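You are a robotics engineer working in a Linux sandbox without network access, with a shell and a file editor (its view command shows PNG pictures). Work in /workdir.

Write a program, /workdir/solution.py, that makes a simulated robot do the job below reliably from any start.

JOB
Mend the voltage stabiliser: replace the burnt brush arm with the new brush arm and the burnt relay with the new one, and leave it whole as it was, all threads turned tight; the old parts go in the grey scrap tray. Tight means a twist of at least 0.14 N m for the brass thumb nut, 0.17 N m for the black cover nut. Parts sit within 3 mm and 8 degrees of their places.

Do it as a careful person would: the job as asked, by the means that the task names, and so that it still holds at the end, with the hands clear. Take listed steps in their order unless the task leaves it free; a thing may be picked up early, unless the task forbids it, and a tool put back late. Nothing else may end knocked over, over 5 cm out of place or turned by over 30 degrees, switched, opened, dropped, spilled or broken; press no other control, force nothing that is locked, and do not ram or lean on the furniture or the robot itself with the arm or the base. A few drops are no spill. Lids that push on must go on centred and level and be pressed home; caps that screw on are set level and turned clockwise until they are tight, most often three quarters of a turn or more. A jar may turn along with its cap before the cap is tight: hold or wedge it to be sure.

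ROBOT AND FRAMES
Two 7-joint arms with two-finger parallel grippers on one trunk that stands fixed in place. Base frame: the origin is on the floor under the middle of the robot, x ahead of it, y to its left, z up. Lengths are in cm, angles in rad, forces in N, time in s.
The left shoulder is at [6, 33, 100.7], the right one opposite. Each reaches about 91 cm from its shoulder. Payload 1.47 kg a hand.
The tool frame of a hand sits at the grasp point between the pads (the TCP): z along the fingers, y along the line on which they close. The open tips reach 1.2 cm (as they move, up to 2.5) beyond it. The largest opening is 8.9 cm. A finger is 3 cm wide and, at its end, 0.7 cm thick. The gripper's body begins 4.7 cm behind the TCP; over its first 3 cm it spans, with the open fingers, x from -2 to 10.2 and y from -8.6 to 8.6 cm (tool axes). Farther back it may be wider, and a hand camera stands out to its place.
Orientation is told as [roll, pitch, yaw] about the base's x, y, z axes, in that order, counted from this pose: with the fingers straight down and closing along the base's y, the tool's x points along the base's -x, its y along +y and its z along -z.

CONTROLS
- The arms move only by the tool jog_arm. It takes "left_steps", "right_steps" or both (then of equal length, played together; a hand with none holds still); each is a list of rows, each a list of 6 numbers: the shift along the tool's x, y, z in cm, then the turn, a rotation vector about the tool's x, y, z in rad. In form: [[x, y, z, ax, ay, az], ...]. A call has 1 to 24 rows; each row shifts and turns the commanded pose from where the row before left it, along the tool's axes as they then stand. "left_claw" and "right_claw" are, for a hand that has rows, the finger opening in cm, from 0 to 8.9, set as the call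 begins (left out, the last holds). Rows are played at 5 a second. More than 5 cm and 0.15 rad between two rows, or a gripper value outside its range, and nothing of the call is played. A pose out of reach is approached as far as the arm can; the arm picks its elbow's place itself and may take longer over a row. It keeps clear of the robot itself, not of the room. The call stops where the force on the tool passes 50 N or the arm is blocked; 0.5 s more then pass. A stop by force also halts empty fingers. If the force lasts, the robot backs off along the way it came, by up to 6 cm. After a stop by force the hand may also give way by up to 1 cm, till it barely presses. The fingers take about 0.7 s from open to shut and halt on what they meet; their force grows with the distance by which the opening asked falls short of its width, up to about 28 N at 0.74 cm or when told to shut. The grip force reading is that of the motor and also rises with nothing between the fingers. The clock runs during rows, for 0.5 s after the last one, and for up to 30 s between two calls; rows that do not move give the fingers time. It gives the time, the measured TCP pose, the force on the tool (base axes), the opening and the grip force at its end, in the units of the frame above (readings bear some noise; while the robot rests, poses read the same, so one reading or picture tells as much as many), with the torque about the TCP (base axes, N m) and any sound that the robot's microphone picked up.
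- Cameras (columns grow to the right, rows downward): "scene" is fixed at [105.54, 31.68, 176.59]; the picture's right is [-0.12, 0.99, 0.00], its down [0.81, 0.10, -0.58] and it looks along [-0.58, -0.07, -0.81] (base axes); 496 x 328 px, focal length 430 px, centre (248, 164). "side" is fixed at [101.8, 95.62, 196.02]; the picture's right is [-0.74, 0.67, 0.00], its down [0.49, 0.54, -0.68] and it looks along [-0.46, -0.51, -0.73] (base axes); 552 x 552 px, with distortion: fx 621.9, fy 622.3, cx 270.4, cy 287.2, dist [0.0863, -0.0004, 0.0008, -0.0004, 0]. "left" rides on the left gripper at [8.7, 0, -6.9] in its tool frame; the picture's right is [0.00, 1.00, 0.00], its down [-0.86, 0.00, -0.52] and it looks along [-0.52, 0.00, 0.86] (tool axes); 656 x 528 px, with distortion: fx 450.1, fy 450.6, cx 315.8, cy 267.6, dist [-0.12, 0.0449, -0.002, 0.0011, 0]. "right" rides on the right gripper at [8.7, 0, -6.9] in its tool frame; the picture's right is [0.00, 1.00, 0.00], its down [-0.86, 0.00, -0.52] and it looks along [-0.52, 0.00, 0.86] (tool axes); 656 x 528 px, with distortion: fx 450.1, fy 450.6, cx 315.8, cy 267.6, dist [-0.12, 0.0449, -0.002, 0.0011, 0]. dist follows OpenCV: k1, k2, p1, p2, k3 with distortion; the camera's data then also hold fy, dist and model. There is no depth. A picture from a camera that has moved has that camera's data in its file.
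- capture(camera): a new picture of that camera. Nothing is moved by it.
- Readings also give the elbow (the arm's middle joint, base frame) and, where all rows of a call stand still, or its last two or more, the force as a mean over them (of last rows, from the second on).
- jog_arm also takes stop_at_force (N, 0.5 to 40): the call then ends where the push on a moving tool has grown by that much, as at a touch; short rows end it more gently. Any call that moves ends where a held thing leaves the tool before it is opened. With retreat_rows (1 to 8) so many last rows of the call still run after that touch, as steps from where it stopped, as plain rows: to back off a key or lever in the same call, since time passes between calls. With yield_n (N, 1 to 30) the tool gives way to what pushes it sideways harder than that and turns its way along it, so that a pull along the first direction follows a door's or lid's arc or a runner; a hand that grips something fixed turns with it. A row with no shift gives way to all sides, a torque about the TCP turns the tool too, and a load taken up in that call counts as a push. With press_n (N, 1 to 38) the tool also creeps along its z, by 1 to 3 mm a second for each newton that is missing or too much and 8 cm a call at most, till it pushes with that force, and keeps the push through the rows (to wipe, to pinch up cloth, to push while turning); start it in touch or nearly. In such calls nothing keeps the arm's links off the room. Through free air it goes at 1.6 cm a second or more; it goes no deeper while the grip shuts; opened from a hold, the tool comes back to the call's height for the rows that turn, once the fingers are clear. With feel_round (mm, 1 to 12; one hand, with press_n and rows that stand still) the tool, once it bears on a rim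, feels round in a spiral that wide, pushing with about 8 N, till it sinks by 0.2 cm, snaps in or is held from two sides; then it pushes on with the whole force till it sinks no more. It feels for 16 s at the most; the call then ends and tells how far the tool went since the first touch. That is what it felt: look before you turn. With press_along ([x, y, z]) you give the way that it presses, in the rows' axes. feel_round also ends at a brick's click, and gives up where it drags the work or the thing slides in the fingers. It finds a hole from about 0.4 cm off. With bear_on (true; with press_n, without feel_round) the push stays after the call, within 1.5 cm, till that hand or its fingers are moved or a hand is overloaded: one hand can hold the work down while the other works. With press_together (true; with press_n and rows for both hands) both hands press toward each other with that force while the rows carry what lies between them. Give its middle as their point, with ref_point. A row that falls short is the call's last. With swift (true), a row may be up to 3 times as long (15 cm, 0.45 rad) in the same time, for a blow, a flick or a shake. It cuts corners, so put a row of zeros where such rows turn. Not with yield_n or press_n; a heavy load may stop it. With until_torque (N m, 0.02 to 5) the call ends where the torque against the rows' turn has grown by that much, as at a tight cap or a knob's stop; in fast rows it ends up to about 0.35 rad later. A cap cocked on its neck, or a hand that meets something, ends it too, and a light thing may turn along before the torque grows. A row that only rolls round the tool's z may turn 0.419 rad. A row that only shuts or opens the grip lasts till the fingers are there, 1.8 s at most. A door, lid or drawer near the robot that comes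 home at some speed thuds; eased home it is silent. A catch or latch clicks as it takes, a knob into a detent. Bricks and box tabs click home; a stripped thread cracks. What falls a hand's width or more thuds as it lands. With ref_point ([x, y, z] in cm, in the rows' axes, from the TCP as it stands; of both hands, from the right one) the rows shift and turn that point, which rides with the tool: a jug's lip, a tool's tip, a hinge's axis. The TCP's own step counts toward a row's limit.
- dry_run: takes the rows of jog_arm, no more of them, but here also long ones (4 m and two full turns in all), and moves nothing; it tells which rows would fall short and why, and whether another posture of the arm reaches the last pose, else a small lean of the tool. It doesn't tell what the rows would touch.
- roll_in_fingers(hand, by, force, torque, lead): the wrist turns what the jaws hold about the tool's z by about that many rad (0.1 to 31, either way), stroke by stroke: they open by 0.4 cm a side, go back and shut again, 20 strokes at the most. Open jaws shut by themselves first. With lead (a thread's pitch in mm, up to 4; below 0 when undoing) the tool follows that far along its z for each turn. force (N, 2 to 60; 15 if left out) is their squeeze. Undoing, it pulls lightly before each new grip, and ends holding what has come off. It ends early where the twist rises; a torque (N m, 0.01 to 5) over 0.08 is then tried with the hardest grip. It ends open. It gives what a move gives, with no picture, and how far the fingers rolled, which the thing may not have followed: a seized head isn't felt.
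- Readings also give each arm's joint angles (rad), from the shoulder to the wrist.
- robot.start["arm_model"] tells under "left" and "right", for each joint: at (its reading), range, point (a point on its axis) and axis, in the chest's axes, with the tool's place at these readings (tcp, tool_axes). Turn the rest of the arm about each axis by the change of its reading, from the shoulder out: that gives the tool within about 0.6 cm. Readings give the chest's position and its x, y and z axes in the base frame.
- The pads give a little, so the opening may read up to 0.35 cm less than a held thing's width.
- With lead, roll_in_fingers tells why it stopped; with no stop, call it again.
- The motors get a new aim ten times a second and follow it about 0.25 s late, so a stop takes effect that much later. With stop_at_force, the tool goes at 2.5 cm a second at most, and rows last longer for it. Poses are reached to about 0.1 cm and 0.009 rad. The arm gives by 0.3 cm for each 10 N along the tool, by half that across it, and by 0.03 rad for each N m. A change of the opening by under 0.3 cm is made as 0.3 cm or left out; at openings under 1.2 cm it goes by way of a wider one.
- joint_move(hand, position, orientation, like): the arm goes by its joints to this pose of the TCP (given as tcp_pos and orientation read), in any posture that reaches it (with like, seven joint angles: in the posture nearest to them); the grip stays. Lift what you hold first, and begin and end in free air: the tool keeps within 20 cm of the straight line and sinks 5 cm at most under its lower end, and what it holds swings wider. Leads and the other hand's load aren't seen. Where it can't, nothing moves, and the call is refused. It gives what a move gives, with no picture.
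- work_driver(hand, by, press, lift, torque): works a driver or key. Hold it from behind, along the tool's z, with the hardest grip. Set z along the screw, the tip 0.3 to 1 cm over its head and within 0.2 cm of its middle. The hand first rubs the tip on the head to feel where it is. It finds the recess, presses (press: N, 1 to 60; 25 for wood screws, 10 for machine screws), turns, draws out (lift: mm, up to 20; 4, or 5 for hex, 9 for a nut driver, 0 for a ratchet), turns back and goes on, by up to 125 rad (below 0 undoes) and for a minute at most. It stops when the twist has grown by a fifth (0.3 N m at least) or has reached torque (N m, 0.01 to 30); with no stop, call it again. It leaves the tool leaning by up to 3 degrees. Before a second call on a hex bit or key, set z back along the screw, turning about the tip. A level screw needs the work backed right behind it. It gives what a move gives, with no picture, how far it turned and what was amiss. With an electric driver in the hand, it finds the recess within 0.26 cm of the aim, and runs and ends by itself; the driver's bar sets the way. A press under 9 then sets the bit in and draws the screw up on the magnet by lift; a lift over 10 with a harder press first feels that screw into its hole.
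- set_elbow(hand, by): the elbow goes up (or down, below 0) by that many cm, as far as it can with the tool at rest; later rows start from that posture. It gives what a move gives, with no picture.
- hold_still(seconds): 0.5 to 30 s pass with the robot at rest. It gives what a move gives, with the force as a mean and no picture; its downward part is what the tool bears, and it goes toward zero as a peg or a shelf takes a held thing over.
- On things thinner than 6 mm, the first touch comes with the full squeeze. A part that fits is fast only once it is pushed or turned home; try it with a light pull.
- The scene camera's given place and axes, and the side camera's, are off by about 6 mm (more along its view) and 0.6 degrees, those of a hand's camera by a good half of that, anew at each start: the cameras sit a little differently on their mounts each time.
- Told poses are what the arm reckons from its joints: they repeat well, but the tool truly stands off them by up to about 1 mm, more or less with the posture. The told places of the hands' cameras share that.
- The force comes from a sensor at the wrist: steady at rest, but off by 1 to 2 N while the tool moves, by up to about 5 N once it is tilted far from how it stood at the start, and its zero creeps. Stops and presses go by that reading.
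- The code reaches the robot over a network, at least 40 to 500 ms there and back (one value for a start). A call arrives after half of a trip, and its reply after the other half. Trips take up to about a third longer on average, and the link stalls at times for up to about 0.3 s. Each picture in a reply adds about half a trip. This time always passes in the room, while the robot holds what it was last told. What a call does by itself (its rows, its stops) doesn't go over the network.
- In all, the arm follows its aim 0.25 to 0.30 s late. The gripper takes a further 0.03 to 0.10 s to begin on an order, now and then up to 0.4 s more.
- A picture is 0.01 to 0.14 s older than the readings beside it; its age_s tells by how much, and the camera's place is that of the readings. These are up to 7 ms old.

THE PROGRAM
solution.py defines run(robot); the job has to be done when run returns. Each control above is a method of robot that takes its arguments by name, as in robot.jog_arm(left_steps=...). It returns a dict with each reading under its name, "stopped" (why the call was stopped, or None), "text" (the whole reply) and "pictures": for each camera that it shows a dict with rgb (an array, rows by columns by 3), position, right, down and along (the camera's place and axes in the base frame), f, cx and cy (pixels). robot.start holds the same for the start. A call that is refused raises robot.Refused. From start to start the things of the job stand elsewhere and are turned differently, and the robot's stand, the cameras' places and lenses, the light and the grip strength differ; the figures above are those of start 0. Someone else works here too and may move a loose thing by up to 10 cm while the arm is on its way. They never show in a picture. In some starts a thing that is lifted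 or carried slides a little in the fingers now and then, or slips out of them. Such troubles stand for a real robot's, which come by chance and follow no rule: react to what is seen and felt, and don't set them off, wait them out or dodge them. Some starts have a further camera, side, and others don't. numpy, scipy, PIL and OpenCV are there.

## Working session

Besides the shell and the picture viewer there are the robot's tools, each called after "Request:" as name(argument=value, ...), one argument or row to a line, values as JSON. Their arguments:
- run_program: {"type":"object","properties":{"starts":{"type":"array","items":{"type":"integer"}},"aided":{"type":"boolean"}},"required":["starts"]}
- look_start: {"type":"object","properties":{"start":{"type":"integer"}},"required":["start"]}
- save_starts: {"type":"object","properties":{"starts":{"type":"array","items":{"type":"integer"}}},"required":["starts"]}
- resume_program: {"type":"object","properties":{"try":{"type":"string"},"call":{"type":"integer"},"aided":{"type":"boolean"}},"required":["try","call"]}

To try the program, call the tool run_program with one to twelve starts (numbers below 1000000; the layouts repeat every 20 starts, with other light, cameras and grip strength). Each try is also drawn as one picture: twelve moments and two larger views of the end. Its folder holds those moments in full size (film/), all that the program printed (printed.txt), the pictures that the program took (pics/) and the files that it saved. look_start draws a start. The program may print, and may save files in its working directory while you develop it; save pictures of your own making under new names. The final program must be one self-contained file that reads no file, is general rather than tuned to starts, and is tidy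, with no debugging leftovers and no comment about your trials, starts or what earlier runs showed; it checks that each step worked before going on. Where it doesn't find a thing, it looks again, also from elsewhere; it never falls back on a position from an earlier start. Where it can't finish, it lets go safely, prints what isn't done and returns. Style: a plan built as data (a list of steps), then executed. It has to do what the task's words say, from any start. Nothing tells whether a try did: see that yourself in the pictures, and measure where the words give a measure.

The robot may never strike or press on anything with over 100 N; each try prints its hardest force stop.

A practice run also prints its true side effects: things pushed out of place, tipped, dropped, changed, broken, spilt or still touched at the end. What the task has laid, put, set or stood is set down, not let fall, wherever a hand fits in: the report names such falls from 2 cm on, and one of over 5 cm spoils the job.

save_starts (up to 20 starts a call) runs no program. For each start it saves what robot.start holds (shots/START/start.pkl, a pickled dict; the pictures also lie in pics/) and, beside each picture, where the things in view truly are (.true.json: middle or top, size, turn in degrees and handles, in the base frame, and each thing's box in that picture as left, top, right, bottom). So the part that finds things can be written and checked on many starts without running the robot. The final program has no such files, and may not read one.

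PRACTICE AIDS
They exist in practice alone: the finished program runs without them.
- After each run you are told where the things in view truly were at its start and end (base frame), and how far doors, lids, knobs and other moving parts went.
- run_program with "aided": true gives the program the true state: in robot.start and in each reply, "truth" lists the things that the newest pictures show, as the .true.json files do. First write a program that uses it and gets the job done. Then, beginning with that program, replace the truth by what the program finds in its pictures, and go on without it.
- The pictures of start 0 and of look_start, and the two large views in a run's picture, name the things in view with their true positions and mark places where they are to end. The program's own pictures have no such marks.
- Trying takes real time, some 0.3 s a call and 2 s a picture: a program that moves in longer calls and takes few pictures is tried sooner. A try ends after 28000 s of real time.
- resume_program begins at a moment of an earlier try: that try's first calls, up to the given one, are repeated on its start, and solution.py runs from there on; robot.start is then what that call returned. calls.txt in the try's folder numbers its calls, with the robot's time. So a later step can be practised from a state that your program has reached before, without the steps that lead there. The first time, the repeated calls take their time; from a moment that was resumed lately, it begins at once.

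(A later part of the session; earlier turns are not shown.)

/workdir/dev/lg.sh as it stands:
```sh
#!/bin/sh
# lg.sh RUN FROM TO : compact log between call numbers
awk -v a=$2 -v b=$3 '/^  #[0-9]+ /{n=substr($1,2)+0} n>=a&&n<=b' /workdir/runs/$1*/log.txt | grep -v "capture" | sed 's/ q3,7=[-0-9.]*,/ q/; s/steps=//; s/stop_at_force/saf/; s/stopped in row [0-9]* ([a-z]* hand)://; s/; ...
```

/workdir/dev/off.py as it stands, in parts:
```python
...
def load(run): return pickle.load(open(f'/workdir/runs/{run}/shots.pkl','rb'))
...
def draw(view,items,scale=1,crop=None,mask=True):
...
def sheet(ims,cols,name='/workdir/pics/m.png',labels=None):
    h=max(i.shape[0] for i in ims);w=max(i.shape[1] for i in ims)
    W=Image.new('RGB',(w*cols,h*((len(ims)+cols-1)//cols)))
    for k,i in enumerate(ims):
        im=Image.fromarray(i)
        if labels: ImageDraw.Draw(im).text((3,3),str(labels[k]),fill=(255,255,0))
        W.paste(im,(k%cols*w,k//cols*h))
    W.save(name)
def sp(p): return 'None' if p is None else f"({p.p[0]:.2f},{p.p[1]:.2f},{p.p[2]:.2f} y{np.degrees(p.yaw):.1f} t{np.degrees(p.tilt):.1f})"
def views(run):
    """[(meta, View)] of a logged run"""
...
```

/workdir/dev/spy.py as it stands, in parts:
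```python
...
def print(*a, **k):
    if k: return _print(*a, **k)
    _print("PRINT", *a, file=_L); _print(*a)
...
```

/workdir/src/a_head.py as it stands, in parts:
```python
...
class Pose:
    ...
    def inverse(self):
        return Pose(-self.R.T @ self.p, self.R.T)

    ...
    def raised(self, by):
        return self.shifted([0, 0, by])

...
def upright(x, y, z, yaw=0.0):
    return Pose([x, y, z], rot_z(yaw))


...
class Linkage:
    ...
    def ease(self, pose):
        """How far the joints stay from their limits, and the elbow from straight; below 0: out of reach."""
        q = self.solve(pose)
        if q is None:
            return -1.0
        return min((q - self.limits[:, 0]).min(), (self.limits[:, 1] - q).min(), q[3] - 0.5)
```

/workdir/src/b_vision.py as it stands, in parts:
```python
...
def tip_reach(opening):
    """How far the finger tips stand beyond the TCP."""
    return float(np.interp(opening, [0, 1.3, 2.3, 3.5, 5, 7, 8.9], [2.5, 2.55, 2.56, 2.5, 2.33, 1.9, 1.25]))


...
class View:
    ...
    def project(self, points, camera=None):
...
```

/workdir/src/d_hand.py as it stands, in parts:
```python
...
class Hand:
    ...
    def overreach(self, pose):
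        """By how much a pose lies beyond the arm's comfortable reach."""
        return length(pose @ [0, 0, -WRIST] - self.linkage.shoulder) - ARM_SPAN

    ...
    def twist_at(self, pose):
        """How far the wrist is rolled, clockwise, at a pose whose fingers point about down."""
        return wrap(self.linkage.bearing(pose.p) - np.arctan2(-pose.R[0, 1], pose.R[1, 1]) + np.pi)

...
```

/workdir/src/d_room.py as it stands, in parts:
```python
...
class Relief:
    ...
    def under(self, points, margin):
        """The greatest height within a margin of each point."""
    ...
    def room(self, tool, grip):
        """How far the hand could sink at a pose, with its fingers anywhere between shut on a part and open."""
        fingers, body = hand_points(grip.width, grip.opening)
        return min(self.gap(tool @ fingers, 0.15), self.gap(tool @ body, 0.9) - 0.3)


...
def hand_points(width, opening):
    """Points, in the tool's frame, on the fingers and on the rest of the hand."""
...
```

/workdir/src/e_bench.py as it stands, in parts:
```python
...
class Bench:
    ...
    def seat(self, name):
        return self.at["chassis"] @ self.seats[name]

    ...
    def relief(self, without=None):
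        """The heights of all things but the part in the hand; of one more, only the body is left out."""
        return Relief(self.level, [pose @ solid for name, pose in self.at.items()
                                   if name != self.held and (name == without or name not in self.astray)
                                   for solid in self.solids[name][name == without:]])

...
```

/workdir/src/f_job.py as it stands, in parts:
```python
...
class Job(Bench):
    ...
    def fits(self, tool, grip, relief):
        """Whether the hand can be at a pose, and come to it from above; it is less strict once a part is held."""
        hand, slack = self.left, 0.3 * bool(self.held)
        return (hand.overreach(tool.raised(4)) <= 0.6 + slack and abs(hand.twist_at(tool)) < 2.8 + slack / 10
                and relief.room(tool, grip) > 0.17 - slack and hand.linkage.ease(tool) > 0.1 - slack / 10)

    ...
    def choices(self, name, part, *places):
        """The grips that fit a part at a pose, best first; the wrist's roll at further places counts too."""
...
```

```bash
cd /workdir; sh dev/lg.sh 032_start145 442 575 175 | grep -v "settle\|look_at>travel\|travel>move" | sed 's/mid\[.*\]//' | cut -c1-165 | head -110
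```

```text
 #442 t936.1 let_go>claw 1:[0] claw=3.8 > p[65.32,-27.88,81.68] F[0.02,1.1,-0.15] Tz-0.04 w3.81 q0.188 
STEP 13 ('plug_in', 'new relay') call 442 t936.1 level 75.97
 match chassis n5 (62.55,21.25,75.97 y-93.8 t0.0) -> (62.53,21.26,75.97 y-93.9 t0.0)  g0.75
 TRUE burnt brush arm 65.9 -29.7 77.0 -46.0 9
 TRUE burnt relay 65.1 -27.0 78.3 -171.0 111
 match new relay n5 (67.99,-11.62,77.67 y-106.0 t0.0) -> (68.01,-11.60,77.67 y-105.4 t0.0)  g0.86
 #448 t948.7 descend>travel 3:[0.61,0.59,4.6,0.09,0.04,0.04] claw=3.9 > p[67.04,-11.32,85.84] F[0.2,1.0,-0.6] Tz-0.03 w3.89 q0.649 
 #449 t950.4 descend>feel 4:[-0.48,-0.02,1.55] saf=7 > p[67.02,-11.27,84.22] F[0.6,1.3,0.0] Tz-0.03 w3.89 q0.66 
 match new relay n5 (68.01,-11.60,77.67 y-105.4 t0.0) -> (68.01,-11.64,77.67 y-106.7 t0.0)  g0.68
 #451 t952.2 reach>move 2:[0.03,-0.02,0.01,-0.01,0,0.02] > p[67.03,-11.27,84.24] F[0.0,1.3,-0.1] Tz-0.03 w3.89 q0.642 
 #452 t954.6 reach>feel 8:[-0.86,-0.02,3.06] saf=6 > p[67.06,-11.24,81.0] F[0.4,1.1,-0.4] Tz-0.02 w3.89 q0.646 
 #453 t956.0 shut_on>claw 1:[0] claw=0.0 > p[67.06,-11.26,81.05] F[0.19,1.13,-0.24] Tz-0.02 w2.81 q0.646 
 TRUE new relay 68.0 -11.5 78.9 -107.0 0
 match new relay n4 (68.00,-11.61,77.68 y-107.0 t0.1) -> (67.96,-11.60,77.48 y-107.0 t0.3)  g0.77
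 #455 t958.3 lift_out>feel 4:[0.33,0,-1.15] saf=9 > p[67.04,-11.22,82.23] F[0.1,0.9,-0.8] Tz-0.02 w2.81 q0.639 
 #456 t962.4 descend>travel 16:[-22.8,-31.35,-11.84,0.03,0,-0.12] > p[50.0,25.18,87.42] F[0.4,0.7,-0.8] Tz-0.01 w2.81 q-0.105 
 #457 t965.5 descend>feel 11:[-1.39,-0.05,4.89] saf=7 > p[49.89,25.18,82.33] F[0.1,1.2,-0.8] Tz-0.02 w2.81 q0.103 
 #458 t966.9 set_down>tare 3:[0] > p[49.91,25.19,82.37] F[0.1,1.06,-0.82] Tz-0.01 w2.81 q0.103 
 #459 t969.0 set_down>feel 6:[-0.38,-0.07,1.69] saf=4 > p[50.08,25.2,80.61] F[0.2,1.1,-0.6] Tz-0.02 w2.81 q0.202 
 #460 t971.2 set_down>feel 14:[-0.52,-0.03,1.59] saf=3.0 > p[50.1,25.28,80.17] F[0.3,1.3,-0.1] Tz-0.02 w2.81 q0.206 STOP 
 #461 t972.5 let_go>claw 1:[0] claw=3.9 > p[50.0,25.26,80.17] F[0.38,1.31,-0.35] Tz-0.04 w3.89 q0.206 
 TRUE new relay 51.0 25.1 78.0 -100.0 0
 match chassis n5 (62.53,21.26,75.97 y-93.9 t0.0) -> (62.52,21.27,75.97 y-93.9 t0.0)  g0.91
 match new relay n12 (51.07,25.03,76.57 y80.0 t0.0) -> (51.03,25.07,76.73 y79.8 t0.3)  g0.90
 match new relay n8 (51.03,25.07,76.73 y79.8 t0.3) -> (51.03,25.07,76.73 y79.8 t0.3)  g0.90
 cpu 1.9
 match new relay n8 (51.03,25.07,76.73 y79.8 t0.3) -> (51.03,25.04,76.71 y80.4 t0.1)  g0.87
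 cpu 3.1
 #476 t1009.6 descend>travel 14:[0.07,0.03,5.91,0,0,-1.8] claw=3.9 > p[51.05,24.96,84.52] F[0.2,1.1,-0.8] Tz0.0 w3.89 q0.072 
 #477 t1011.0 descend>feel 3:[-0.04,-0.11,1.01,0,0,-0.01] saf=7 > p[51.03,25.11,83.5] F[0.7,1.1,-0.3] Tz0.01 w3.89 q0.087 
 match new relay n5 (51.04,25.05,76.71 y80.4 t0.0) -> (51.03,25.05,76.71 y79.8 t0.0)  g0.94
 #479 t1012.9 reach>move 2:[0.02,-0.02,0,0,0,0.01] > p[51.1,25.15,83.52] F[0.1,1.5,-0.3] Tz0.01 w3.89 q0.079 
 #480 t1015.5 reach>feel 9:[-0.05,0.02,3.23] saf=6 > p[50.96,25.15,80.23] F[0.4,0.9,-0.7] Tz0.01 w3.89 q0.12 
 #482 t1017.9 shut_on>claw 1:[0] claw=0.0 > p[51.08,25.17,80.37] F[0.24,1.0,-0.42] Tz0.01 w2.81 q0.129 
 TRUE new relay 51.0 25.2 78.1 -100.0 0
 match new relay n4 (51.04,25.13,76.73 y80.0 t0.4) -> (51.04,25.13,76.70 y80.0 t0.8)  g0.02
 #484 t1020.1 lift_out>feel 4:[0,-0.01,-1.2] saf=9 > p[51.07,25.16,81.51] F[0.2,0.9,-1.0] Tz0.0 w2.81 q0.113 
 #485 t1021.4 descend>travel 2:[-0.2,-0.89,-1.1,-0.01,0,-0.02] > p[51.02,26.03,82.63] F[0.8,1.1,-1.1] Tz0.0 w2.81 q0.082 
 #486 t1022.9 set_down>tare 3:[0] > p[51.02,26.03,82.61] F[0.7,0.94,-0.95] Tz0.0 w2.81 q0.082 
 #487 t1025.0 set_down>feel 6:[0.01,-0.04,1.69] saf=4 > p[51.04,26.09,80.9] F[0.3,0.9,-1.2] Tz0.01 w2.81 q0.112 
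 #488 t1027.4 set_down>feel 15:[0,0.03,1.68] saf=3.0 > p[51.06,26.07,80.37] F[0.5,0.7,-0.1] Tz0.01 w2.81 q0.119 STOP 
 #489 t1028.7 let_go>claw 1:[0] claw=3.9 > p[51.06,26.07,80.37] F[0.41,0.84,-0.31] Tz0.02 w3.89 q0.119 
 TRUE new relay 51.0 26.1 78.0 -99.0 0
 match chassis n5 (62.52,21.27,75.97 y-93.9 t0.0) -> (62.50,21.24,75.97 y-93.9 t0.0)  g0.86
 match new relay n12 (51.03,26.00,77.02 y80.0 t0.0) -> (51.04,26.01,76.77 y81.5 t0.2)  g0.74
 match new relay n8 (51.04,26.01,76.77 y81.5 t0.2) -> (51.04,26.01,76.77 y-98.5 t0.2)  g0.74
 cpu 1.8
 match new relay n8 (51.04,26.01,76.77 y-98.5 t0.2) -> (51.06,26.02,80.03 y-98.1 t179.9)  g0.85
 cpu 7.4
 #504 t1070.4 descend>travel 15:[0.48,-0.31,4.9,-0.1,-0.07,-1.9] claw=3.9 > p[51.26,25.97,85.48] F[0.5,1.0,-0.2] Tz0.02 w3.89 q0.066 
 #505 t1072.1 descend>feel 4:[0.32,-0.05,1.77] saf=7 > p[51.36,26.0,83.72] F[0.6,1.0,-0.2] Tz0.02 w3.89 q0.073 
 match new relay n5 (51.05,26.02,80.03 y-98.1 t180.0) -> (51.07,26.01,80.03 y-98.5 t180.0)  g0.35
 match new relay n5 (51.05,26.02,80.03 y-98.1 t180.0) -> (51.05,26.03,80.03 y-98.9 t180.0)  g0.92
 #510 t1077.7 descend>travel 3:[0.44,0.02,3.89,0,-0.14,0.06] claw=3.9 > p[51.36,26.04,85.38] F[0.0,0.9,-0.5] Tz0.01 w3.89 q0.061 
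 #511 t1079.3 descend>feel 4:[0.24,0,1.69] saf=7 > p[51.37,25.99,83.72] F[0.0,0.9,-0.5] Tz0.02 w3.89 q0.065 
 #512 t1080.6 reach>move 2:[-0.01,-0.05,0,0,0,0.01] > p[51.34,26.09,83.73] F[0.6,0.8,-0.4] Tz0.0 w3.89 q0.061 
 #513 t1083.3 reach>feel 9:[0.48,0.04,3.22] saf=6 > p[51.36,26.03,80.42] F[0.3,0.8,-0.5] Tz0.02 w3.89 q0.087 
 #514 t1084.8 shut_on>claw 1:[0] claw=0.0 > p[51.36,26.03,80.45] F[0.33,0.83,-0.37] Tz0.02 w2.81 q0.087 
 TRUE new relay 51.1 26.1 78.1 -99.0 0
 match new relay n4 (51.09,25.99,80.03 y-99.1 t179.9) -> None mid g0.00
 #516 t1087.1 lift_out>feel 4:[-0.16,0,-1.19] saf=9 > p[51.43,26.1,81.71] F[0.3,1.0,-1.2] Tz0.02 w2.81 q0.079 
 cpu 2.9
 #518 t1095.2 descend>travel 15:[-4.5,-1.12,-2.15,-0.56,0.74,1.61] > p[49.18,30.86,82.59] F[-0.3,1.1,-1.0] Tz0.04 w2.81 q-2.445 
 #519 t1096.9 descend>feel 4:[-1.42,-0.01,0.83] saf=7 > p[49.18,30.88,80.88] F[0.2,1.0,-0.7] Tz-0.02 w2.81 q-2.461 
 #520 t1098.4 set_down>tare 3:[0] > p[49.18,30.88,80.91] F[-0.03,1.11,-0.56] Tz0.02 w2.81 q-2.461 
 #521 t1100.5 set_down>feel 6:[-1.43,-0.01,0.86] saf=4 > p[49.22,30.9,79.26] F[0.3,1.1,-1.0] Tz-0.03 w2.81 q-2.47 
 #522 t1102.4 set_down>feel 15:[-1.46,0.02,0.9,0,0,0.01] saf=3.0 > p[49.23,30.91,78.93] F[0.3,1.2,0.0] Tz-0.02 w2.81 q-2.473 STOP 
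 #523 t1103.7 let_go>claw 1:[0] claw=3.9 > p[49.23,30.91,78.93] F[0.24,1.1,-0.29] Tz-0.02 w3.89 q-2.473 
 TRUE new relay 49.0 28.8 77.0 173.0 90
 match chassis n5 (62.50,21.24,75.97 y-93.9 t0.0) -> (62.29,21.29,75.97 y-93.6 t0.0)  g0.20
 match chassis n9 (60.94,33.69,75.97 y-83.9 t0.0) -> (60.82,33.88,75.97 y-84.1 t0.0)  g0.19
 match chassis n5 (60.82,33.88,75.97 y-84.1 t0.0) -> (60.83,33.89,75.97 y-84.0 t0.0)  g0.20
 match new relay n12 (48.75,27.40,76.87 y170.0 t90.0) -> (49.23,30.69,76.94 y-7.0 t89.0)  g0.75
 match new relay n8 (49.23,30.69,76.94 y-7.0 t89.0) -> (49.23,30.69,76.93 y-7.0 t88.9)  g0.75
 match new relay n8 (49.23,30.69,76.93 y-7.0 t88.9) -> (49.22,30.68,76.98 y-6.6 t89.9)  g0.87
 cpu 1.6
 #538 t1139.1 descend>travel 9:[1.57,-0.68,3.61,-0.24,-0.49,-0.91] claw=3.9 > p[48.91,28.29,85.01] F[0.4,1.4,-0.5] Tz0.01 w3.89 q-0.792 
 #539 t1141.2 descend>feel 6:[1.38,0.02,2.24,-0.01,0,0.0] saf=7 > p[48.82,28.24,82.36] F[0.0,1.4,-0.4] Tz-0.01 w3.89 q-0.724 
 match new relay n5 (49.22,30.68,76.98 y-6.6 t90.0) -> (49.24,30.77,76.98 y-7.0 t90.0)  g0.76
 #541 t1143.1 reach>move 2:[-0.15,-0.08,0.09,0.01,0,0.0] > p[49.0,28.44,82.39] F[0.2,0.9,-0.2] Tz0.01 w3.89 q-0.728 
 #542 t1145.8 reach>feel 9:[1.76,0.07,2.75] saf=6 > p[48.88,28.42,79.07] F[0.2,1.3,0.0] Tz0.0 w3.89 q-0.646 
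 #543 t1147.0 shut_on>claw 1:[0] claw=0.0 > p[48.89,28.42,79.1] F[0.16,1.35,0.19] Tz0.0 w2.81 q-0.646 
 TRUE new relay 48.9 28.8 77.1 173.0 90
 match new relay n4 (49.19,30.73,76.95 y-7.1 t90.0) -> (49.19,30.72,77.03 y-7.1 t90.1)  g0.70
 #545 t1149.2 lift_out>feel 4:[-0.64,0,-1.02] saf=9 > p[48.87,28.37,80.22] F[0.0,0.8,-0.7] Tz-0.02 w2.81 q-0.675 
 #547 t1154.4 descend>travel 13:[-2.53,-0.07,-0.26,0,1.57,-0.0] > p[49.34,31.23,83.13] F[0.4,0.7,-0.1] Tz-0.06 w2.81 q-2.258 
 #548 t1156.0 descend>feel 4:[-1.48,0.09,0.94] saf=7 > p[49.24,31.13,81.39] F[0.0,1.0,-0.5] Tz0.01 w2.81 q-2.271 
 #549 t1157.5 set_down>tare 3:[0] > p[49.23,31.13,81.41] F[-0.09,1.02,-0.53] Tz0.02 w2.81 q-2.271 
 #550 t1159.6 set_down>feel 6:[-1.52,-0.01,0.84] saf=4 > p[49.22,31.3,79.67] F[-0.1,0.8,-0.5] Tz0.0 w2.81 q-2.278 
 #551 t1162.8 set_down>feel 15:[-1.4,-0.05,0.95,0,0,0.01] saf=3.0 > p[49.26,31.25,78.6] F[-0.3,1.3,-0.2] Tz0.03 w2.81 q-2.286 STOP 
 #552 t1164.1 let_go>claw 1:[0] claw=3.9 > p[49.26,31.25,78.6] F[-0.31,1.03,-0.51] Tz0.03 w3.89 q-2.286 
 match chassis n5 (62.50,21.24,75.97 y-93.9 t0.0) -> (62.29,21.32,75.97 y-93.5 t0.0)  g0.20
 match chassis n9 (60.94,33.69,75.97 y-83.9 t0.0) -> (60.83,33.72,75.97 y-84.4 t0.0)  g0.26
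 match chassis n5 (60.83,33.72,75.97 y-84.4 t0.0) -> (61.39,33.71,75.97 y-84.3 t0.0)  g0.16
 match new relay n12 (49.01,29.02,76.02 y170.0 t0.0) -> (48.97,29.18,76.02 y-6.4 t0.2)  g0.91
 match new relay n8 (48.97,29.18,76.02 y-6.4 t0.2) -> (48.97,29.18,76.02 y-6.4 t0.2)  g0.91
 #563 t1191.3 straighten>feel 21:[0.01,-0.01,-10.31] saf=15 > p[48.99,29.33,99.95] F[0.0,1.4,-0.2] Tz0.0 w6.99 q0.92 
 #564 t1194.2 straighten>swing joint_move > p[53.83,28.84,101.98] F[-0.1,1.0,-0.4] Tz0.0 w6.99 q-0.002 
 match new relay n8 (48.97,29.18,76.02 y-6.4 t0.2) -> (48.97,29.16,76.06 y-7.1 t0.2)  g0.87
 #569 t1206.2 descend>travel 19:[-0.21,0.54,5.51,0.1,0.03,-2.47] claw=3.2 > p[48.63,29.19,84.1] F[-0.1,1.2,-0.8] Tz-0.02 w3.18 q-0.049 
 #570 t1207.6 descend>feel 3:[-0.15,-0.05,1.04] saf=7 > p[48.63,29.23,83.08] F[-0.1,1.1,-0.1] Tz-0.02 w3.18 q-0.047 
 match new relay n5 (48.97,29.16,76.06 y-7.1 t0.0) -> (48.99,29.18,76.06 y-7.3 t0.0)  g0.89
 #572 t1209.3 reach>move 2:[0.1,-0.04,0.01] > p[48.71,29.29,83.09] F[-0.3,0.9,-0.1] Tz0.0 w3.18 q-0.047 
 #573 t1212.0 reach>feel 9:[-0.43,0.02,3.21] saf=6 > p[48.8,29.29,79.76] F[-0.2,0.8,-0.4] Tz-0.01 w3.18 q-0.023 
```

```bash
cd /workdir/dev; cat > /tmp/v1.py <<'EOF'
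import sys; sys.path.insert(0,'/workdir/dev')
from off import *
V={v.m['n']:v for v in views('032_start145')}
print([n for n in V if 440<n<580])
ims=[];lab=[]
for n,c in ((447,(68,-11.6,79)),(471,(51,25,78.3)),(473,(51,25,78.3)),(475,(51,25,78.3)),(533,(49,28.9,77)),(535,(49,28.9,77)),(537,(49,28.9,77)),(527,(49,28.9,77)),(555,(49,29.2,78)),(566,(49,29.2,78)),(568,(49,29.2,78)),(571,(49,29.2,78))):
    n=min(V,key=lambda k:abs(k-n)); v=V[n]; px=v.project(np.array(c,float)); x0,y0=int(np.clip(px[0]-80,0,656-160)),int(np.clip(px[1]-80,0,528-160))
    ims.append(draw(v,[],2,(x0,y0,x0+160,y0+160),False)); lab.append(n)
sheet(ims,4,labels=lab)
EOF
python /tmp/v1.py
```

```text
[445, 447, 450, 454, 464, 466, 469, 471, 473, 475, 478, 483, 492, 494, 497, 499, 501, 503, 506, 509, 515, 526, 528, 531, 533, 535, 537, 540, 544, 555, 557, 560, 562, 566, 568, 571, 578]
```

View /workdir/pics/m.png

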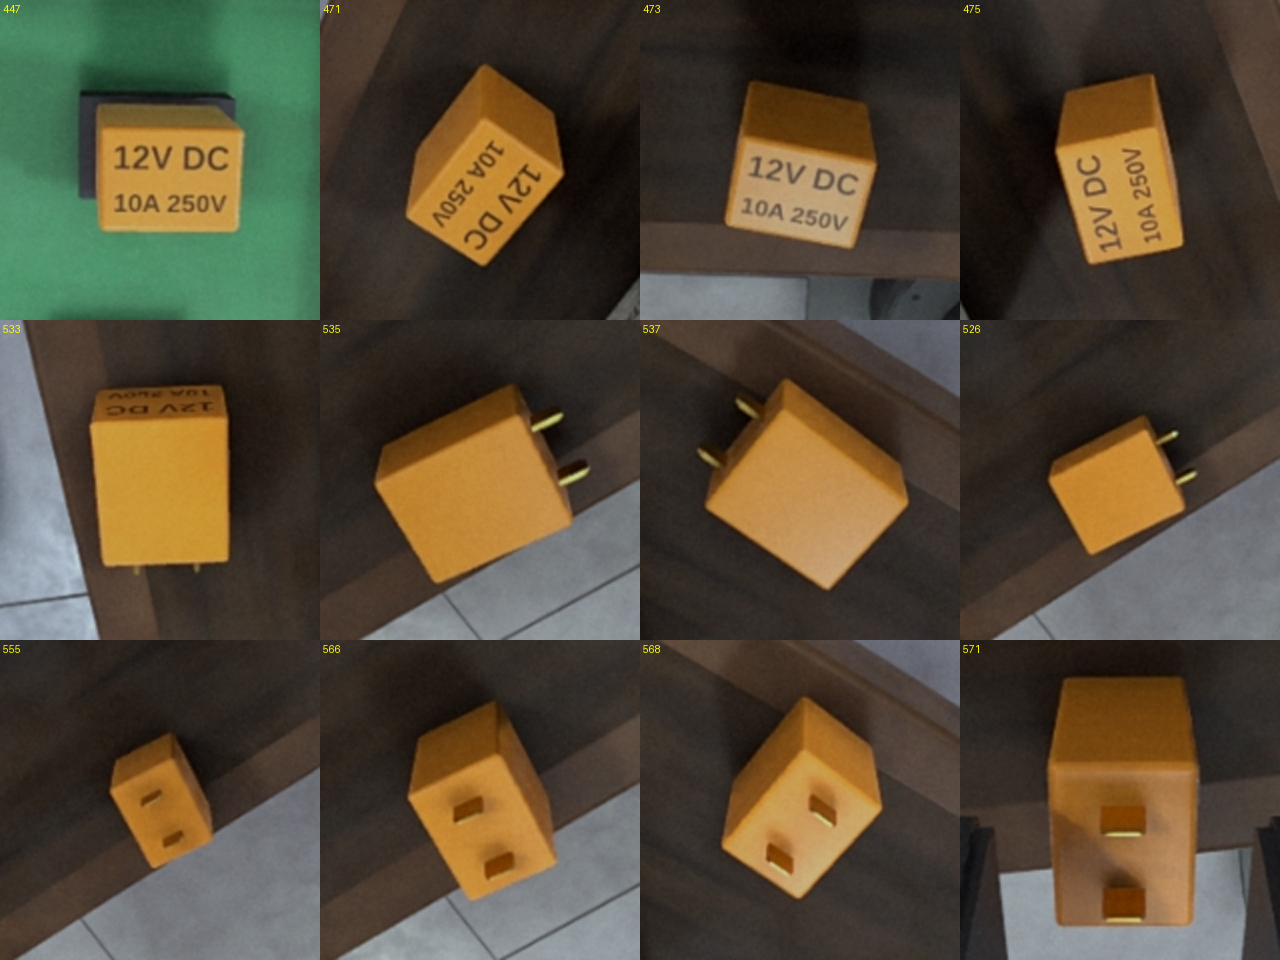

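```bash
cd /workdir/dev; cat > ckl.py <<'EOF'
from off import *
import types as _t
_mod=_t.ModuleType("solmod"); sys.modules["solmod"]=_mod
for _c in (Pose, Linkage, Hand, Bench, Job, Samples, Grip, Shape, Relief): setattr(_mod,_c.__name__,_c)
def ck(run,i):
    job=pickle.load(open(glob.glob(f'/workdir/runs/{run}*/ck{i:02d}_*.pkl')[0],'rb'))[2]
    job.__dict__.setdefault('failed_holds',0); return job
def gs(job,part,g):
    t=part@g.pose; return f"[tilt{np.degrees(np.pi-t.tilt):.0f} tw{job.left.twist_at(t):.1f} c{g.cost:.1f} w{g.width} o{g.opening-g.width:.1f} tip{(g.pose@[0,0,tip_reach(g.width)]).round(2)}]"
EOF
cat > /tmp/d1.py <<'EOF'
import sys; sys.path.insert(0,'/workdir/dev')
from ckl import *
job=ck('032_start145',13); n='new relay'; h=job.left
print({k:sp(v) for k,v in job.at.items()}, job.astray, job.fitted)
for pose in (job.at[n], upright(51.03,25.04,76.71,np.radians(80.4))):
    job.at[n]=pose; rel=job.relief(without=n); k=0
    for g in job.choices(n,pose,job.seat(n)):
        t=job.seat(n)@g.pose; k+=1
        if k<8: print(gs(job,pose,g),'seat: over',round(h.overreach(t.raised(4)),1),'tw',round(h.twist_at(t),1),'room',round(rel.room(t,g),2),'ease',round(h.linkage.ease(t),2))
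    print(k)
EOF
python /tmp/d1.py
```

```text
{'cover': '(63.07,47.99,75.17 y86.2 t0.0)', 'spares tray': '(65.14,-10.74,75.97 y73.4 t0.0)', 'scrap tray': '(65.29,-30.91,75.97 y98.5 t0.0)', 'chassis': '(62.55,21.25,75.97 y-93.8 t0.0)', 'first cover nut': '(55.05,3.98,75.97 y-150.7 t0.0)', 'second cover nut': '(64.05,4.01,75.97 y-134.3 t0.0)', 'new arm': '(63.13,23.82,81.57 y-93.8 t0.0)', 'new relay': '(67.99,-11.62,77.67 y-106.0 t0.0)', 'brass nut': '(63.13,23.82,82.57 y-93.8 t0.0)', 'burnt arm': '(65.09,-28.68,76.67 y-47.1 t0.0)', 'burnt relay': '(66.11,-28.82,76.67 y-137.3 t0.0)'} set() {'chassis', 'brass nut', 'new arm'}
[tilt16 tw-0.3 c1.2 w2.8 o1.1 tip[0.   0.17 1.07]] seat: over -19.4 tw -0.2 room -0.76 ease 1.08
[tilt16 tw-0.3 c1.3 w2.8 o1.1 tip[0.   0.14 1.17]] seat: over -19.4 tw -0.2 room -0.66 ease 1.08
[tilt16 tw-0.3 c1.5 w2.8 o1.1 tip[0.   0.11 1.27]] seat: over -19.4 tw -0.2 room -0.56 ease 1.08
[tilt24 tw-0.3 c1.5 w2.8 o1.1 tip[0.   0.24 1.1 ]] seat: over -22.9 tw -0.2 room -0.58 ease 0.97
[tilt16 tw-0.3 c1.5 w2.8 o1.1 tip[0.   0.65 1.21]] seat: over -18.9 tw -0.2 room -0.85 ease 1.1
[tilt16 tw-0.3 c1.6 w2.8 o1.1 tip[0.   0.62 1.31]] seat: over -18.9 tw -0.2 room -0.76 ease 1.1
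[tilt16 tw-0.3 c1.7 w2.8 o1.1 tip[0.   0.08 1.38]] seat: over -19.4 tw -0.2 room -0.45 ease 1.08
752
[tilt0 tw-0.0 c0.6 w2.8 o1.1 tip[0.   0.   1.05]] seat: over -12.2 tw 2.9 room -1.15 ease 0.13
[tilt0 tw-0.0 c0.6 w2.8 o1.1 tip[0.   0.   1.15]] seat: over -12.2 tw 2.9 room -1.05 ease 0.13
[tilt0 tw-0.0 c0.6 w2.8 o1.1 tip[0.   0.   1.25]] seat: over -12.1 tw 2.9 room -0.95 ease 0.13
[tilt0 tw-0.0 c0.6 w2.8 o1.1 tip[0.   0.   1.37]] seat: over -12.1 tw 2.9 room -0.83 ease 0.13
[tilt0 tw-0.0 c0.9 w2.8 o1.1 tip[ 0.   -0.5   1.05]] seat: over -12.6 tw 2.9 room -1.15 ease 0.14
[tilt0 tw-0.0 c0.9 w2.8 o1.1 tip[ 0.   -0.5   1.15]] seat: over -12.6 tw 2.9 room -1.05 ease 0.14
[tilt0 tw-0.0 c0.9 w2.8 o1.1 tip[ 0.   -0.5   1.25]] seat: over -12.6 tw 2.9 room -0.95 ease 0.14
722
```

```bash
cd /workdir/dev; cat > /tmp/d1.py <<'EOF'
import sys; sys.path.insert(0,'/workdir/dev')
from ckl import *
job=ck('032_start145',13); n='new relay'; h=job.left; C=job.at['chassis']
def why(rel,t,g):
    f,b=hand_points(g.width,g.opening); o=[]
    for P,m,e in ((f,.15,0),(b,.9,.3)):
        W=t@P; d=W[:,2]-rel.under(W,m)-e; k=d.argmin(); o.append(f"{d[k]:.2f} tool{P[k].round(1)} ch{(C.inverse()@W[k]).round(1)}")
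    return ' | '.join(o)
for pose in (job.at[n], upright(51.03,25.04,76.71,np.radians(80.4))):
    job.at[n]=pose; rel=job.relief(without=n); k=0; ok=[]
    for g in job.choices(n,pose,job.seat(n)):
        t=job.seat(n)@g.pose
        if job.fits(t,g,rel): ok.append(g)
        if g.width<2.5 or k==0:
          k+=1
          if k<5: print(gs(job,pose,g),'tw',round(h.twist_at(t),1),why(rel,t,g))
    print(k,len(ok),[gs(job,pose,g) for g in ok[:3]])
EOF
python /tmp/d1.py
```

```text
[tilt16 tw-0.3 c1.2 w2.8 o1.1 tip[0.   0.17 1.07]] tw -0.2 -0.76 tool[ 1.5 -3.2  1.4] ch[1.6 0.5 5.8] | 1.50 tool[-2.3 -5.1 -4.6] ch[-0.3 -4.8 10.6]
1 171 ['[tilt16 tw-0.3 c1.7 w2.8 o1.1 tip[ 0.   -0.32  0.94]]', '[tilt16 tw-0.3 c1.8 w2.8 o1.1 tip[ 0.   -0.34  1.03]]', '[tilt16 tw-0.3 c1.9 w2.8 o0.6 tip[0.   0.17 1.07]]']
[tilt0 tw-0.0 c0.6 w2.8 o1.1 tip[0.   0.   1.05]] tw 2.9 -1.15 tool[-1.5  3.2  1.4] ch[1.6 0.7 5.4] | 0.95 tool[-1.3  5.4 -2.5] ch[-0.6  0.5  9.3]
1 0 []
```

```bash
cd /workdir/dev; grep "STEP 1[34]" ../runs/032_start144/log.txt | cut -c1-50; sh lg.sh 032_start144 465 560 250 | grep -v "settle\|look_at>travel\|travel>move\|>bear" | sed 's/mid\[.*\]//' | cut -c1-230 | head -70; sh lg.sh 032_start141 94 104 170
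```

```text
STEP 13 ('plug_in', 'new relay') call 463 t910.5 l
STEP 14 ('put_on', 'cover') call 573 t1181.4 level
 match chassis n5 (63.08,9.82,76.03 y-88.0 t0.0) -> (63.09,9.84,76.03 y-88.1 t0.0)  g0.68
 TRUE burnt relay 65.8 -25.6 77.4 -136.0 90
 match new relay n5 (72.91,-11.18,77.73 y-72.0 t0.0) -> (72.90,-11.20,77.73 y-70.7 t0.0)  g0.84
 #469 t922.8 descend>travel 8:[0.32,1.81,4.27,0.42,0.33,-0.72] claw=3.9 > p[71.81,-11.18,85.93] F[0.2,-0.2,-1.2] Tz0.01 w3.89 q1.293 
 #470 t924.3 descend>feel 3:[-0.38,0.33,0.9,0.01,0,-0.0] saf=7 > p[72.15,-11.34,84.98] F[0.4,-0.3,-0.6] Tz0.03 w3.89 q1.285 
 match new relay n5 (72.90,-11.20,77.73 y-70.7 t0.0) -> (72.87,-11.23,77.73 y-72.2 t0.0)  g0.93
 #472 t926.0 reach>move 2:[0.01,0.05,0.01,-0.02,0,0.02] > p[72.25,-11.44,85.1] F[0.3,-0.6,-0.5] Tz0.06 w3.89 q1.288 
 #473 t928.5 reach>feel 8:[-2.08,-0.09,2.38,0,-0.01,0.01] saf=6 > p[72.17,-11.4,81.86] F[0.2,-0.7,-0.3] Tz0.06 w3.89 q1.3 
 #475 t930.8 shut_on>claw 1:[0] claw=0.0 > p[72.18,-11.38,81.95] F[0.33,-0.45,-0.55] Tz0.05 w2.81 q1.304 
 match new relay n4 (72.83,-11.23,77.74 y-72.1 t0.2) -> (72.80,-11.24,77.47 y-72.1 t1.2)  g0.58
 #477 t933.2 lift_out>feel 4:[0.77,0,-0.92] saf=9 > p[72.18,-11.38,83.07] F[0.2,-0.5,-1.0] Tz0.05 w2.81 q1.293 
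 #478 t935.8 present>travel 9:[-1.28,-18.11,-9.58,-0.18,0,0.21] > p[61.76,5.14,89.59] F[0.2,-0.7,-0.9] Tz0.07 w2.81 q1.293 
 TRUE new relay 62.6 5.2 86.6 -88.0 0
 match chassis n5 (63.09,9.84,76.03 y-88.1 t0.0) -> (63.06,9.81,76.03 y-88.2 t0.0)  g0.75
 #480 t937.6 descend>travel 2:[-1.07,0.08,1.18,0.01,0,-0.0] > p[61.72,5.07,88.08] F[0.3,-0.8,-0.8] Tz0.06 w2.81 q1.328 
 #481 t939.5 descend>feel 5:[-1.54,0.02,1.81,0,0,-0.01] saf=7 > p[61.73,5.1,85.7] F[0.2,-0.8,-0.9] Tz0.07 w2.81 q1.403 
 TRUE new relay 62.6 5.1 82.7 -88.0 0
 match new relay n4 (62.39,4.99,81.22 y-87.8 t1.1) -> (62.45,4.99,81.59 y-87.8 t1.4)  g0.61
 match new relay n4 (62.39,4.99,81.22 y-87.8 t1.1) -> (62.45,4.99,81.59 y-87.8 t1.4)  g0.61
 GRASP new relay [-0.17 0. 0.22] [ 0.29 -0. -0.24] -0.3 CHANGED
 match chassis n5 (63.06,9.81,76.03 y-88.2 t0.0) -> (63.03,9.82,76.03 y-88.2 t0.0)  g0.68
 #483 t941.8 present>move 4:[-0.88,-0.01,0.88,0,0.01,0.01] > p[61.58,5.1,84.43] F[0.3,-0.6,-0.7] Tz0.05 w2.81 q1.452 
 #484 t943.2 present>tare 3:[0] > p[61.58,5.08,84.45] F[0.31,-0.64,-0.65] Tz0.06 w2.81 q1.45 
 #485 t945.1 plug_in>feel 13:[-0.8,-0.02,1.01] saf=3 > p[61.61,5.08,84.23] F[0.9,-0.8,-0.6] Tz0.06 w2.81 q1.457 STOP 
 #486 t962.5 plug_in>press 2:[0] press_n=8 press_along=[-0.65, 0.0, 0.76] feel_round=2 > p[61.72,5.08,83.99] F[-2.98,0.56,7.06] Tz0.19 w2.81 q1.405 the left tool went since the first touch: [0.05, -0.01, -0.13]
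 #487 t964.4 plug_in>ease_off 4:[0.11,-0.03,-0.26] > p[61.7,5.07,83.99] F[-3.85,-0.17,4.12] Tz0.0 w2.81 q1.419 
 #488 t966.1 plug_in>ease_off 4:[0.02,-0.02,-0.18] > p[61.69,5.07,83.99] F[-1.33,-1.66,2.04] Tz0.0 w2.81 q1.428 
 #489 t967.7 plug_in>ease_off 4:[0.01,0.02,-0.08] > p[61.69,5.08,83.99] F[-0.54,-3.01,0.17] Tz-0.01 w2.81 q1.426 
 #490 t985.2 plug_in>press 2:[0] press_n=8 press_along=[-0.64, -0.0, 0.77] feel_round=4 > p[61.39,5.07,83.88] F[-0.53,-1.01,6.8] Tz0.05 w2.81 q1.553 the left tool went since the first touch: [-0.28, 0.0, -0.12]
 #491 t986.9 plug_in>ease_off 4:[0.16,0.01,-0.2] > p[61.39,5.07,83.89] F[10.4,-1.99,-0.31] Tz0.04 w2.81 q1.55 
 #492 t988.5 plug_in>ease_off 4:[0.18,0.04,0.17] > p[61.42,5.07,83.9] F[6.42,-0.87,1.91] Tz0.04 w2.81 q1.532 
 #493 t990.2 plug_in>ease_off 4:[0.15,0.01,0.06] > p[61.43,5.06,83.9] F[4.02,-0.67,2.68] Tz0.1 w2.81 q1.522 
 #494 t1007.5 plug_in>press 2:[0] press_n=8 press_along=[-0.67, -0.0, 0.74] feel_round=4 > p[61.48,5.11,83.86] F[0.77,0.32,7.19] Tz0.08 w2.81 q1.491 the left tool went since the first touch: [0.03, 0.05, -0.04]
 #495 t1009.2 plug_in>ease_off 4:[0.19,-0.02,-0.2] > p[61.49,5.11,83.87] F[-0.42,-3.48,2.77] Tz-0.05 w2.81 q1.484 
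 #496 t1010.8 plug_in>ease_off 4:[0.05,0.07,-0.08] > p[61.49,5.09,83.87] F[1.0,-3.17,1.49] Tz0.07 w2.81 q1.484 
 #497 t1012.5 plug_in>ease_off 4:[0.04,0.06,-0.02] > p[61.49,5.09,83.87] F[1.1,-3.38,1.48] Tz0.06 w2.81 q1.484 
TROUBLE the new relay does not find its slots @ _run_module_as_main>_run_code><module>>run>attempt>plug_in
 #498 t1013.9 recover 3:[0] > p[61.49,5.08,83.87] F[1.12,-3.4,1.52] Tz0.03 w2.81 q1.484 
 #499 t1016.1 recover>feel 7:[2.0,0.01,-2.24] saf=15 > p[61.48,5.16,86.81] F[0.1,-0.5,-1.0] Tz0.04 w2.81 q1.405 
 #502 t1021.0 descend>travel 6:[-7.58,-1.93,-6.58,0.16,-0.02,-0.19] > p[51.28,5.87,89.84] F[0.1,-0.6,-1.0] Tz0.05 w2.81 q1.78 
 #503 t1024.7 descend>feel 14:[-4.53,-0.02,5.31] saf=7 > p[51.31,5.81,82.88] F[0.4,-0.6,-0.6] Tz0.05 w2.81 q1.948 
 #504 t1026.2 set_down>tare 3:[0] > p[51.3,5.82,82.89] F[0.28,-0.56,-0.54] Tz0.04 w2.81 q1.946 
 #505 t1028.2 set_down>feel 6:[-1.12,-0.09,1.31,0,0.01,0.0] saf=4 > p[51.28,5.91,81.13] F[0.2,-0.8,-0.8] Tz0.07 w2.81 q2.004 
 #506 t1029.9 set_down>feel 14:[-1.1,0.01,1.26] saf=3.0 > p[51.28,5.9,81.02] F[0.2,-0.8,-0.3] Tz0.08 w2.81 q2.007 STOP 
 #507 t1031.1 let_go>claw 1:[0] claw=3.9 > p[51.28,5.9,81.01] F[0.22,-0.75,-0.39] Tz0.07 w3.89 q2.007 
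 TRUE voltage stabiliser 63.1 10.0 81.1 -88.0 0
 TRUE new brush arm 63.5 11.0 81.8 -89.0 0
 TRUE new relay 52.1 6.2 78.0 -74.0 0
 TRUE brass thumb nut 63.4 12.6 83.3 -180.0 0
 match chassis n5 (63.03,9.82,76.03 y-88.2 t0.0) -> (63.04,9.84,76.03 y-88.5 t0.0)  g0.91
 match new relay n12 (52.02,6.02,77.08 y100.0 t0.0) -> (52.06,6.06,76.80 y105.5 t0.2)  g0.97
 match new relay n8 (52.06,6.06,76.80 y105.5 t0.2) -> (52.06,6.06,76.80 y105.5 t0.2)  g0.97
 cpu 1.6
 match new relay n8 (52.06,6.06,76.80 y105.5 t0.2) -> (52.07,6.07,76.78 y105.8 t0.1)  g0.97
 #521 t1062.6 descend>travel 7:[-0.02,0,2.84,0,0,0.84] claw=3.4 > p[52.07,6.07,87.59] F[0.4,-0.2,0.0] Tz-0.01 w3.4 q-2.334 
 #522 t1065.3 descend>feel 9:[-0.09,0.08,4.01] saf=7 > p[52.12,6.23,83.54] F[0.1,-0.2,0.0] Tz0.0 w3.4 q-2.332 
 match new relay n5 (52.07,6.07,76.78 y105.8 t0.0) -> (52.08,6.08,76.78 y105.6 t0.0)  g0.98
 #524 t1067.0 reach>move 2:[0.05,-0.08,0] > p[52.15,6.13,83.54] F[0.3,-0.4,0.1] Tz-0.01 w3.4 q-2.33 
 #525 t1069.5 reach>feel 8:[0.05,0.03,3.19] saf=6 > p[52.06,6.14,80.33] F[0.3,-0.2,-0.1] Tz-0.01 w3.4 q-2.351 
 #526 t1070.8 shut_on>claw 1:[0] claw=0.0 > p[52.05,6.15,80.33] F[0.26,-0.11,-0.04] Tz-0.01 w2.81 q-2.351 
 TRUE new relay 52.1 6.2 78.0 -75.0 0
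 match new relay n4 (52.09,6.09,76.76 y105.3 t0.1) -> (52.17,6.11,76.63 y105.3 t2.4)  g0.74
 #528 t1072.9 lift_out>feel 4:[0,0,-1.2] saf=9 > p[52.03,6.05,81.49] F[0.4,-0.2,-0.4] Tz-0.01 w2.81 q-2.349 
 #530 t1079.8 present>travel 22:[1.26,-7.04,-0.8,0.01,0,-2.9] > p[62.31,5.07,87.42] F[0.5,-0.1,-0.4] Tz-0.01 w2.81 q0.33 
 TRUE new relay 62.3 5.1 85.1 92.0 0
 match chassis n5 (63.04,9.84,76.03 y-88.5 t0.0) -> (63.05,9.85,76.03 y-88.4 t0.0)  g0.61
 match chassis n9 (63.04,9.84,76.03 y-88.5 t0.0) -> (63.05,9.85,76.03 y-88.4 t0.0)  g0.58
 match chassis n5 (63.05,9.85,76.03 y-88.4 t0.0) -> (63.05,9.85,76.03 y-88.4 t0.0)  g0.58
 #532 t1081.8 descend>travel 2:[0.18,-0.02,0] > p[62.53,5.13,87.4] F[0.3,0.0,-0.3] Tz0.0 w2.81 q0.328 
 #533 t1083.7 descend>feel 5:[-0.04,0.03,2.29] saf=7 > p[62.48,5.12,85.09] F[0.3,0.0,-0.2] Tz0.01 w2.81 q0.305 
 #94 t203.1 unscrew>claw 1:[0] claw=3.44 > p[64.25,46.61,88.42] F[-0.62,0.76,-1.05] Tz-0.01 w3.49 q2.29 
 #95 t206.6 wind_back>roll 13:[0,0,0,0,0,4.89] > p[64.21,46.69,88.4] F[0.1,0.2,-0.1] Tz0.0 w3.49 q-2.302 
 #96 t207.9 wind_back>move 2:[0.04,-0.04,0.15] > p[64.25,46.63,88.24] F[-0.2,0.1,0.0] Tz0.0 w3.49 q-2.306 
 #97 t209.4 unscrew>tare 3:[0] > p[64.25,46.63,88.24] F[-0.02,0.11,0.01] Tz0.0 w3.49 q-2.306 
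 #98 t210.7 shut_on>claw 1:[0] claw=0.0 > p[64.23,46.64,88.24] F[-0.39,0.2,0.21] Tz0.0 w2.39 q-2.306 
 #99 t214.8 unscrew>roll 16:[0,0,-0.28,0,0,-4.91] > p[64.26,46.63,88.56] F[-1.38,2.22,-0.76] Tz0.0 w2.39 q2.311 
 #100 t216.5 fetch>unscrew 4:[0,0,-0.3] > p[64.34,46.63,88.94] F[0.88,0.92,0.19] Tz-0.01 w2.29 q2.309 
 TRUE black cover nut 64.2 46.8 86.3 -59.0 0
 match first cover nut n4 (64.41,46.48,86.09 y-19.9 t0.2) -> (64.10,46.61,86.18 y-19.9 t3.0) mid[64.06, 46.62, 86.98] g0.30
 #102 t218.5 lift_out>feel 4:[0,0,-1.6] saf=9 > p[64.33,46.6,88.94] F[0.3,0.1,0.2] Tz0.0 w2.29 q2.311 STOP 
TROUBLE the first cover nut is caught @ run>attempt>take_off>fetch>unscrew>lift_out
 #103 t219.9 recover 3:[0] > p[64.32,46.6,88.94] F[0.1,0.09,-0.13] Tz0.0 w2.29 q2.311 
 #104 t222.2 recover>feel 7:[0,-0.01,-3.0] saf=15 > p[64.21,46.57,92.02] F[-0.1,0.0,-0.3] Tz0.0 w2.29 q2.327 
```

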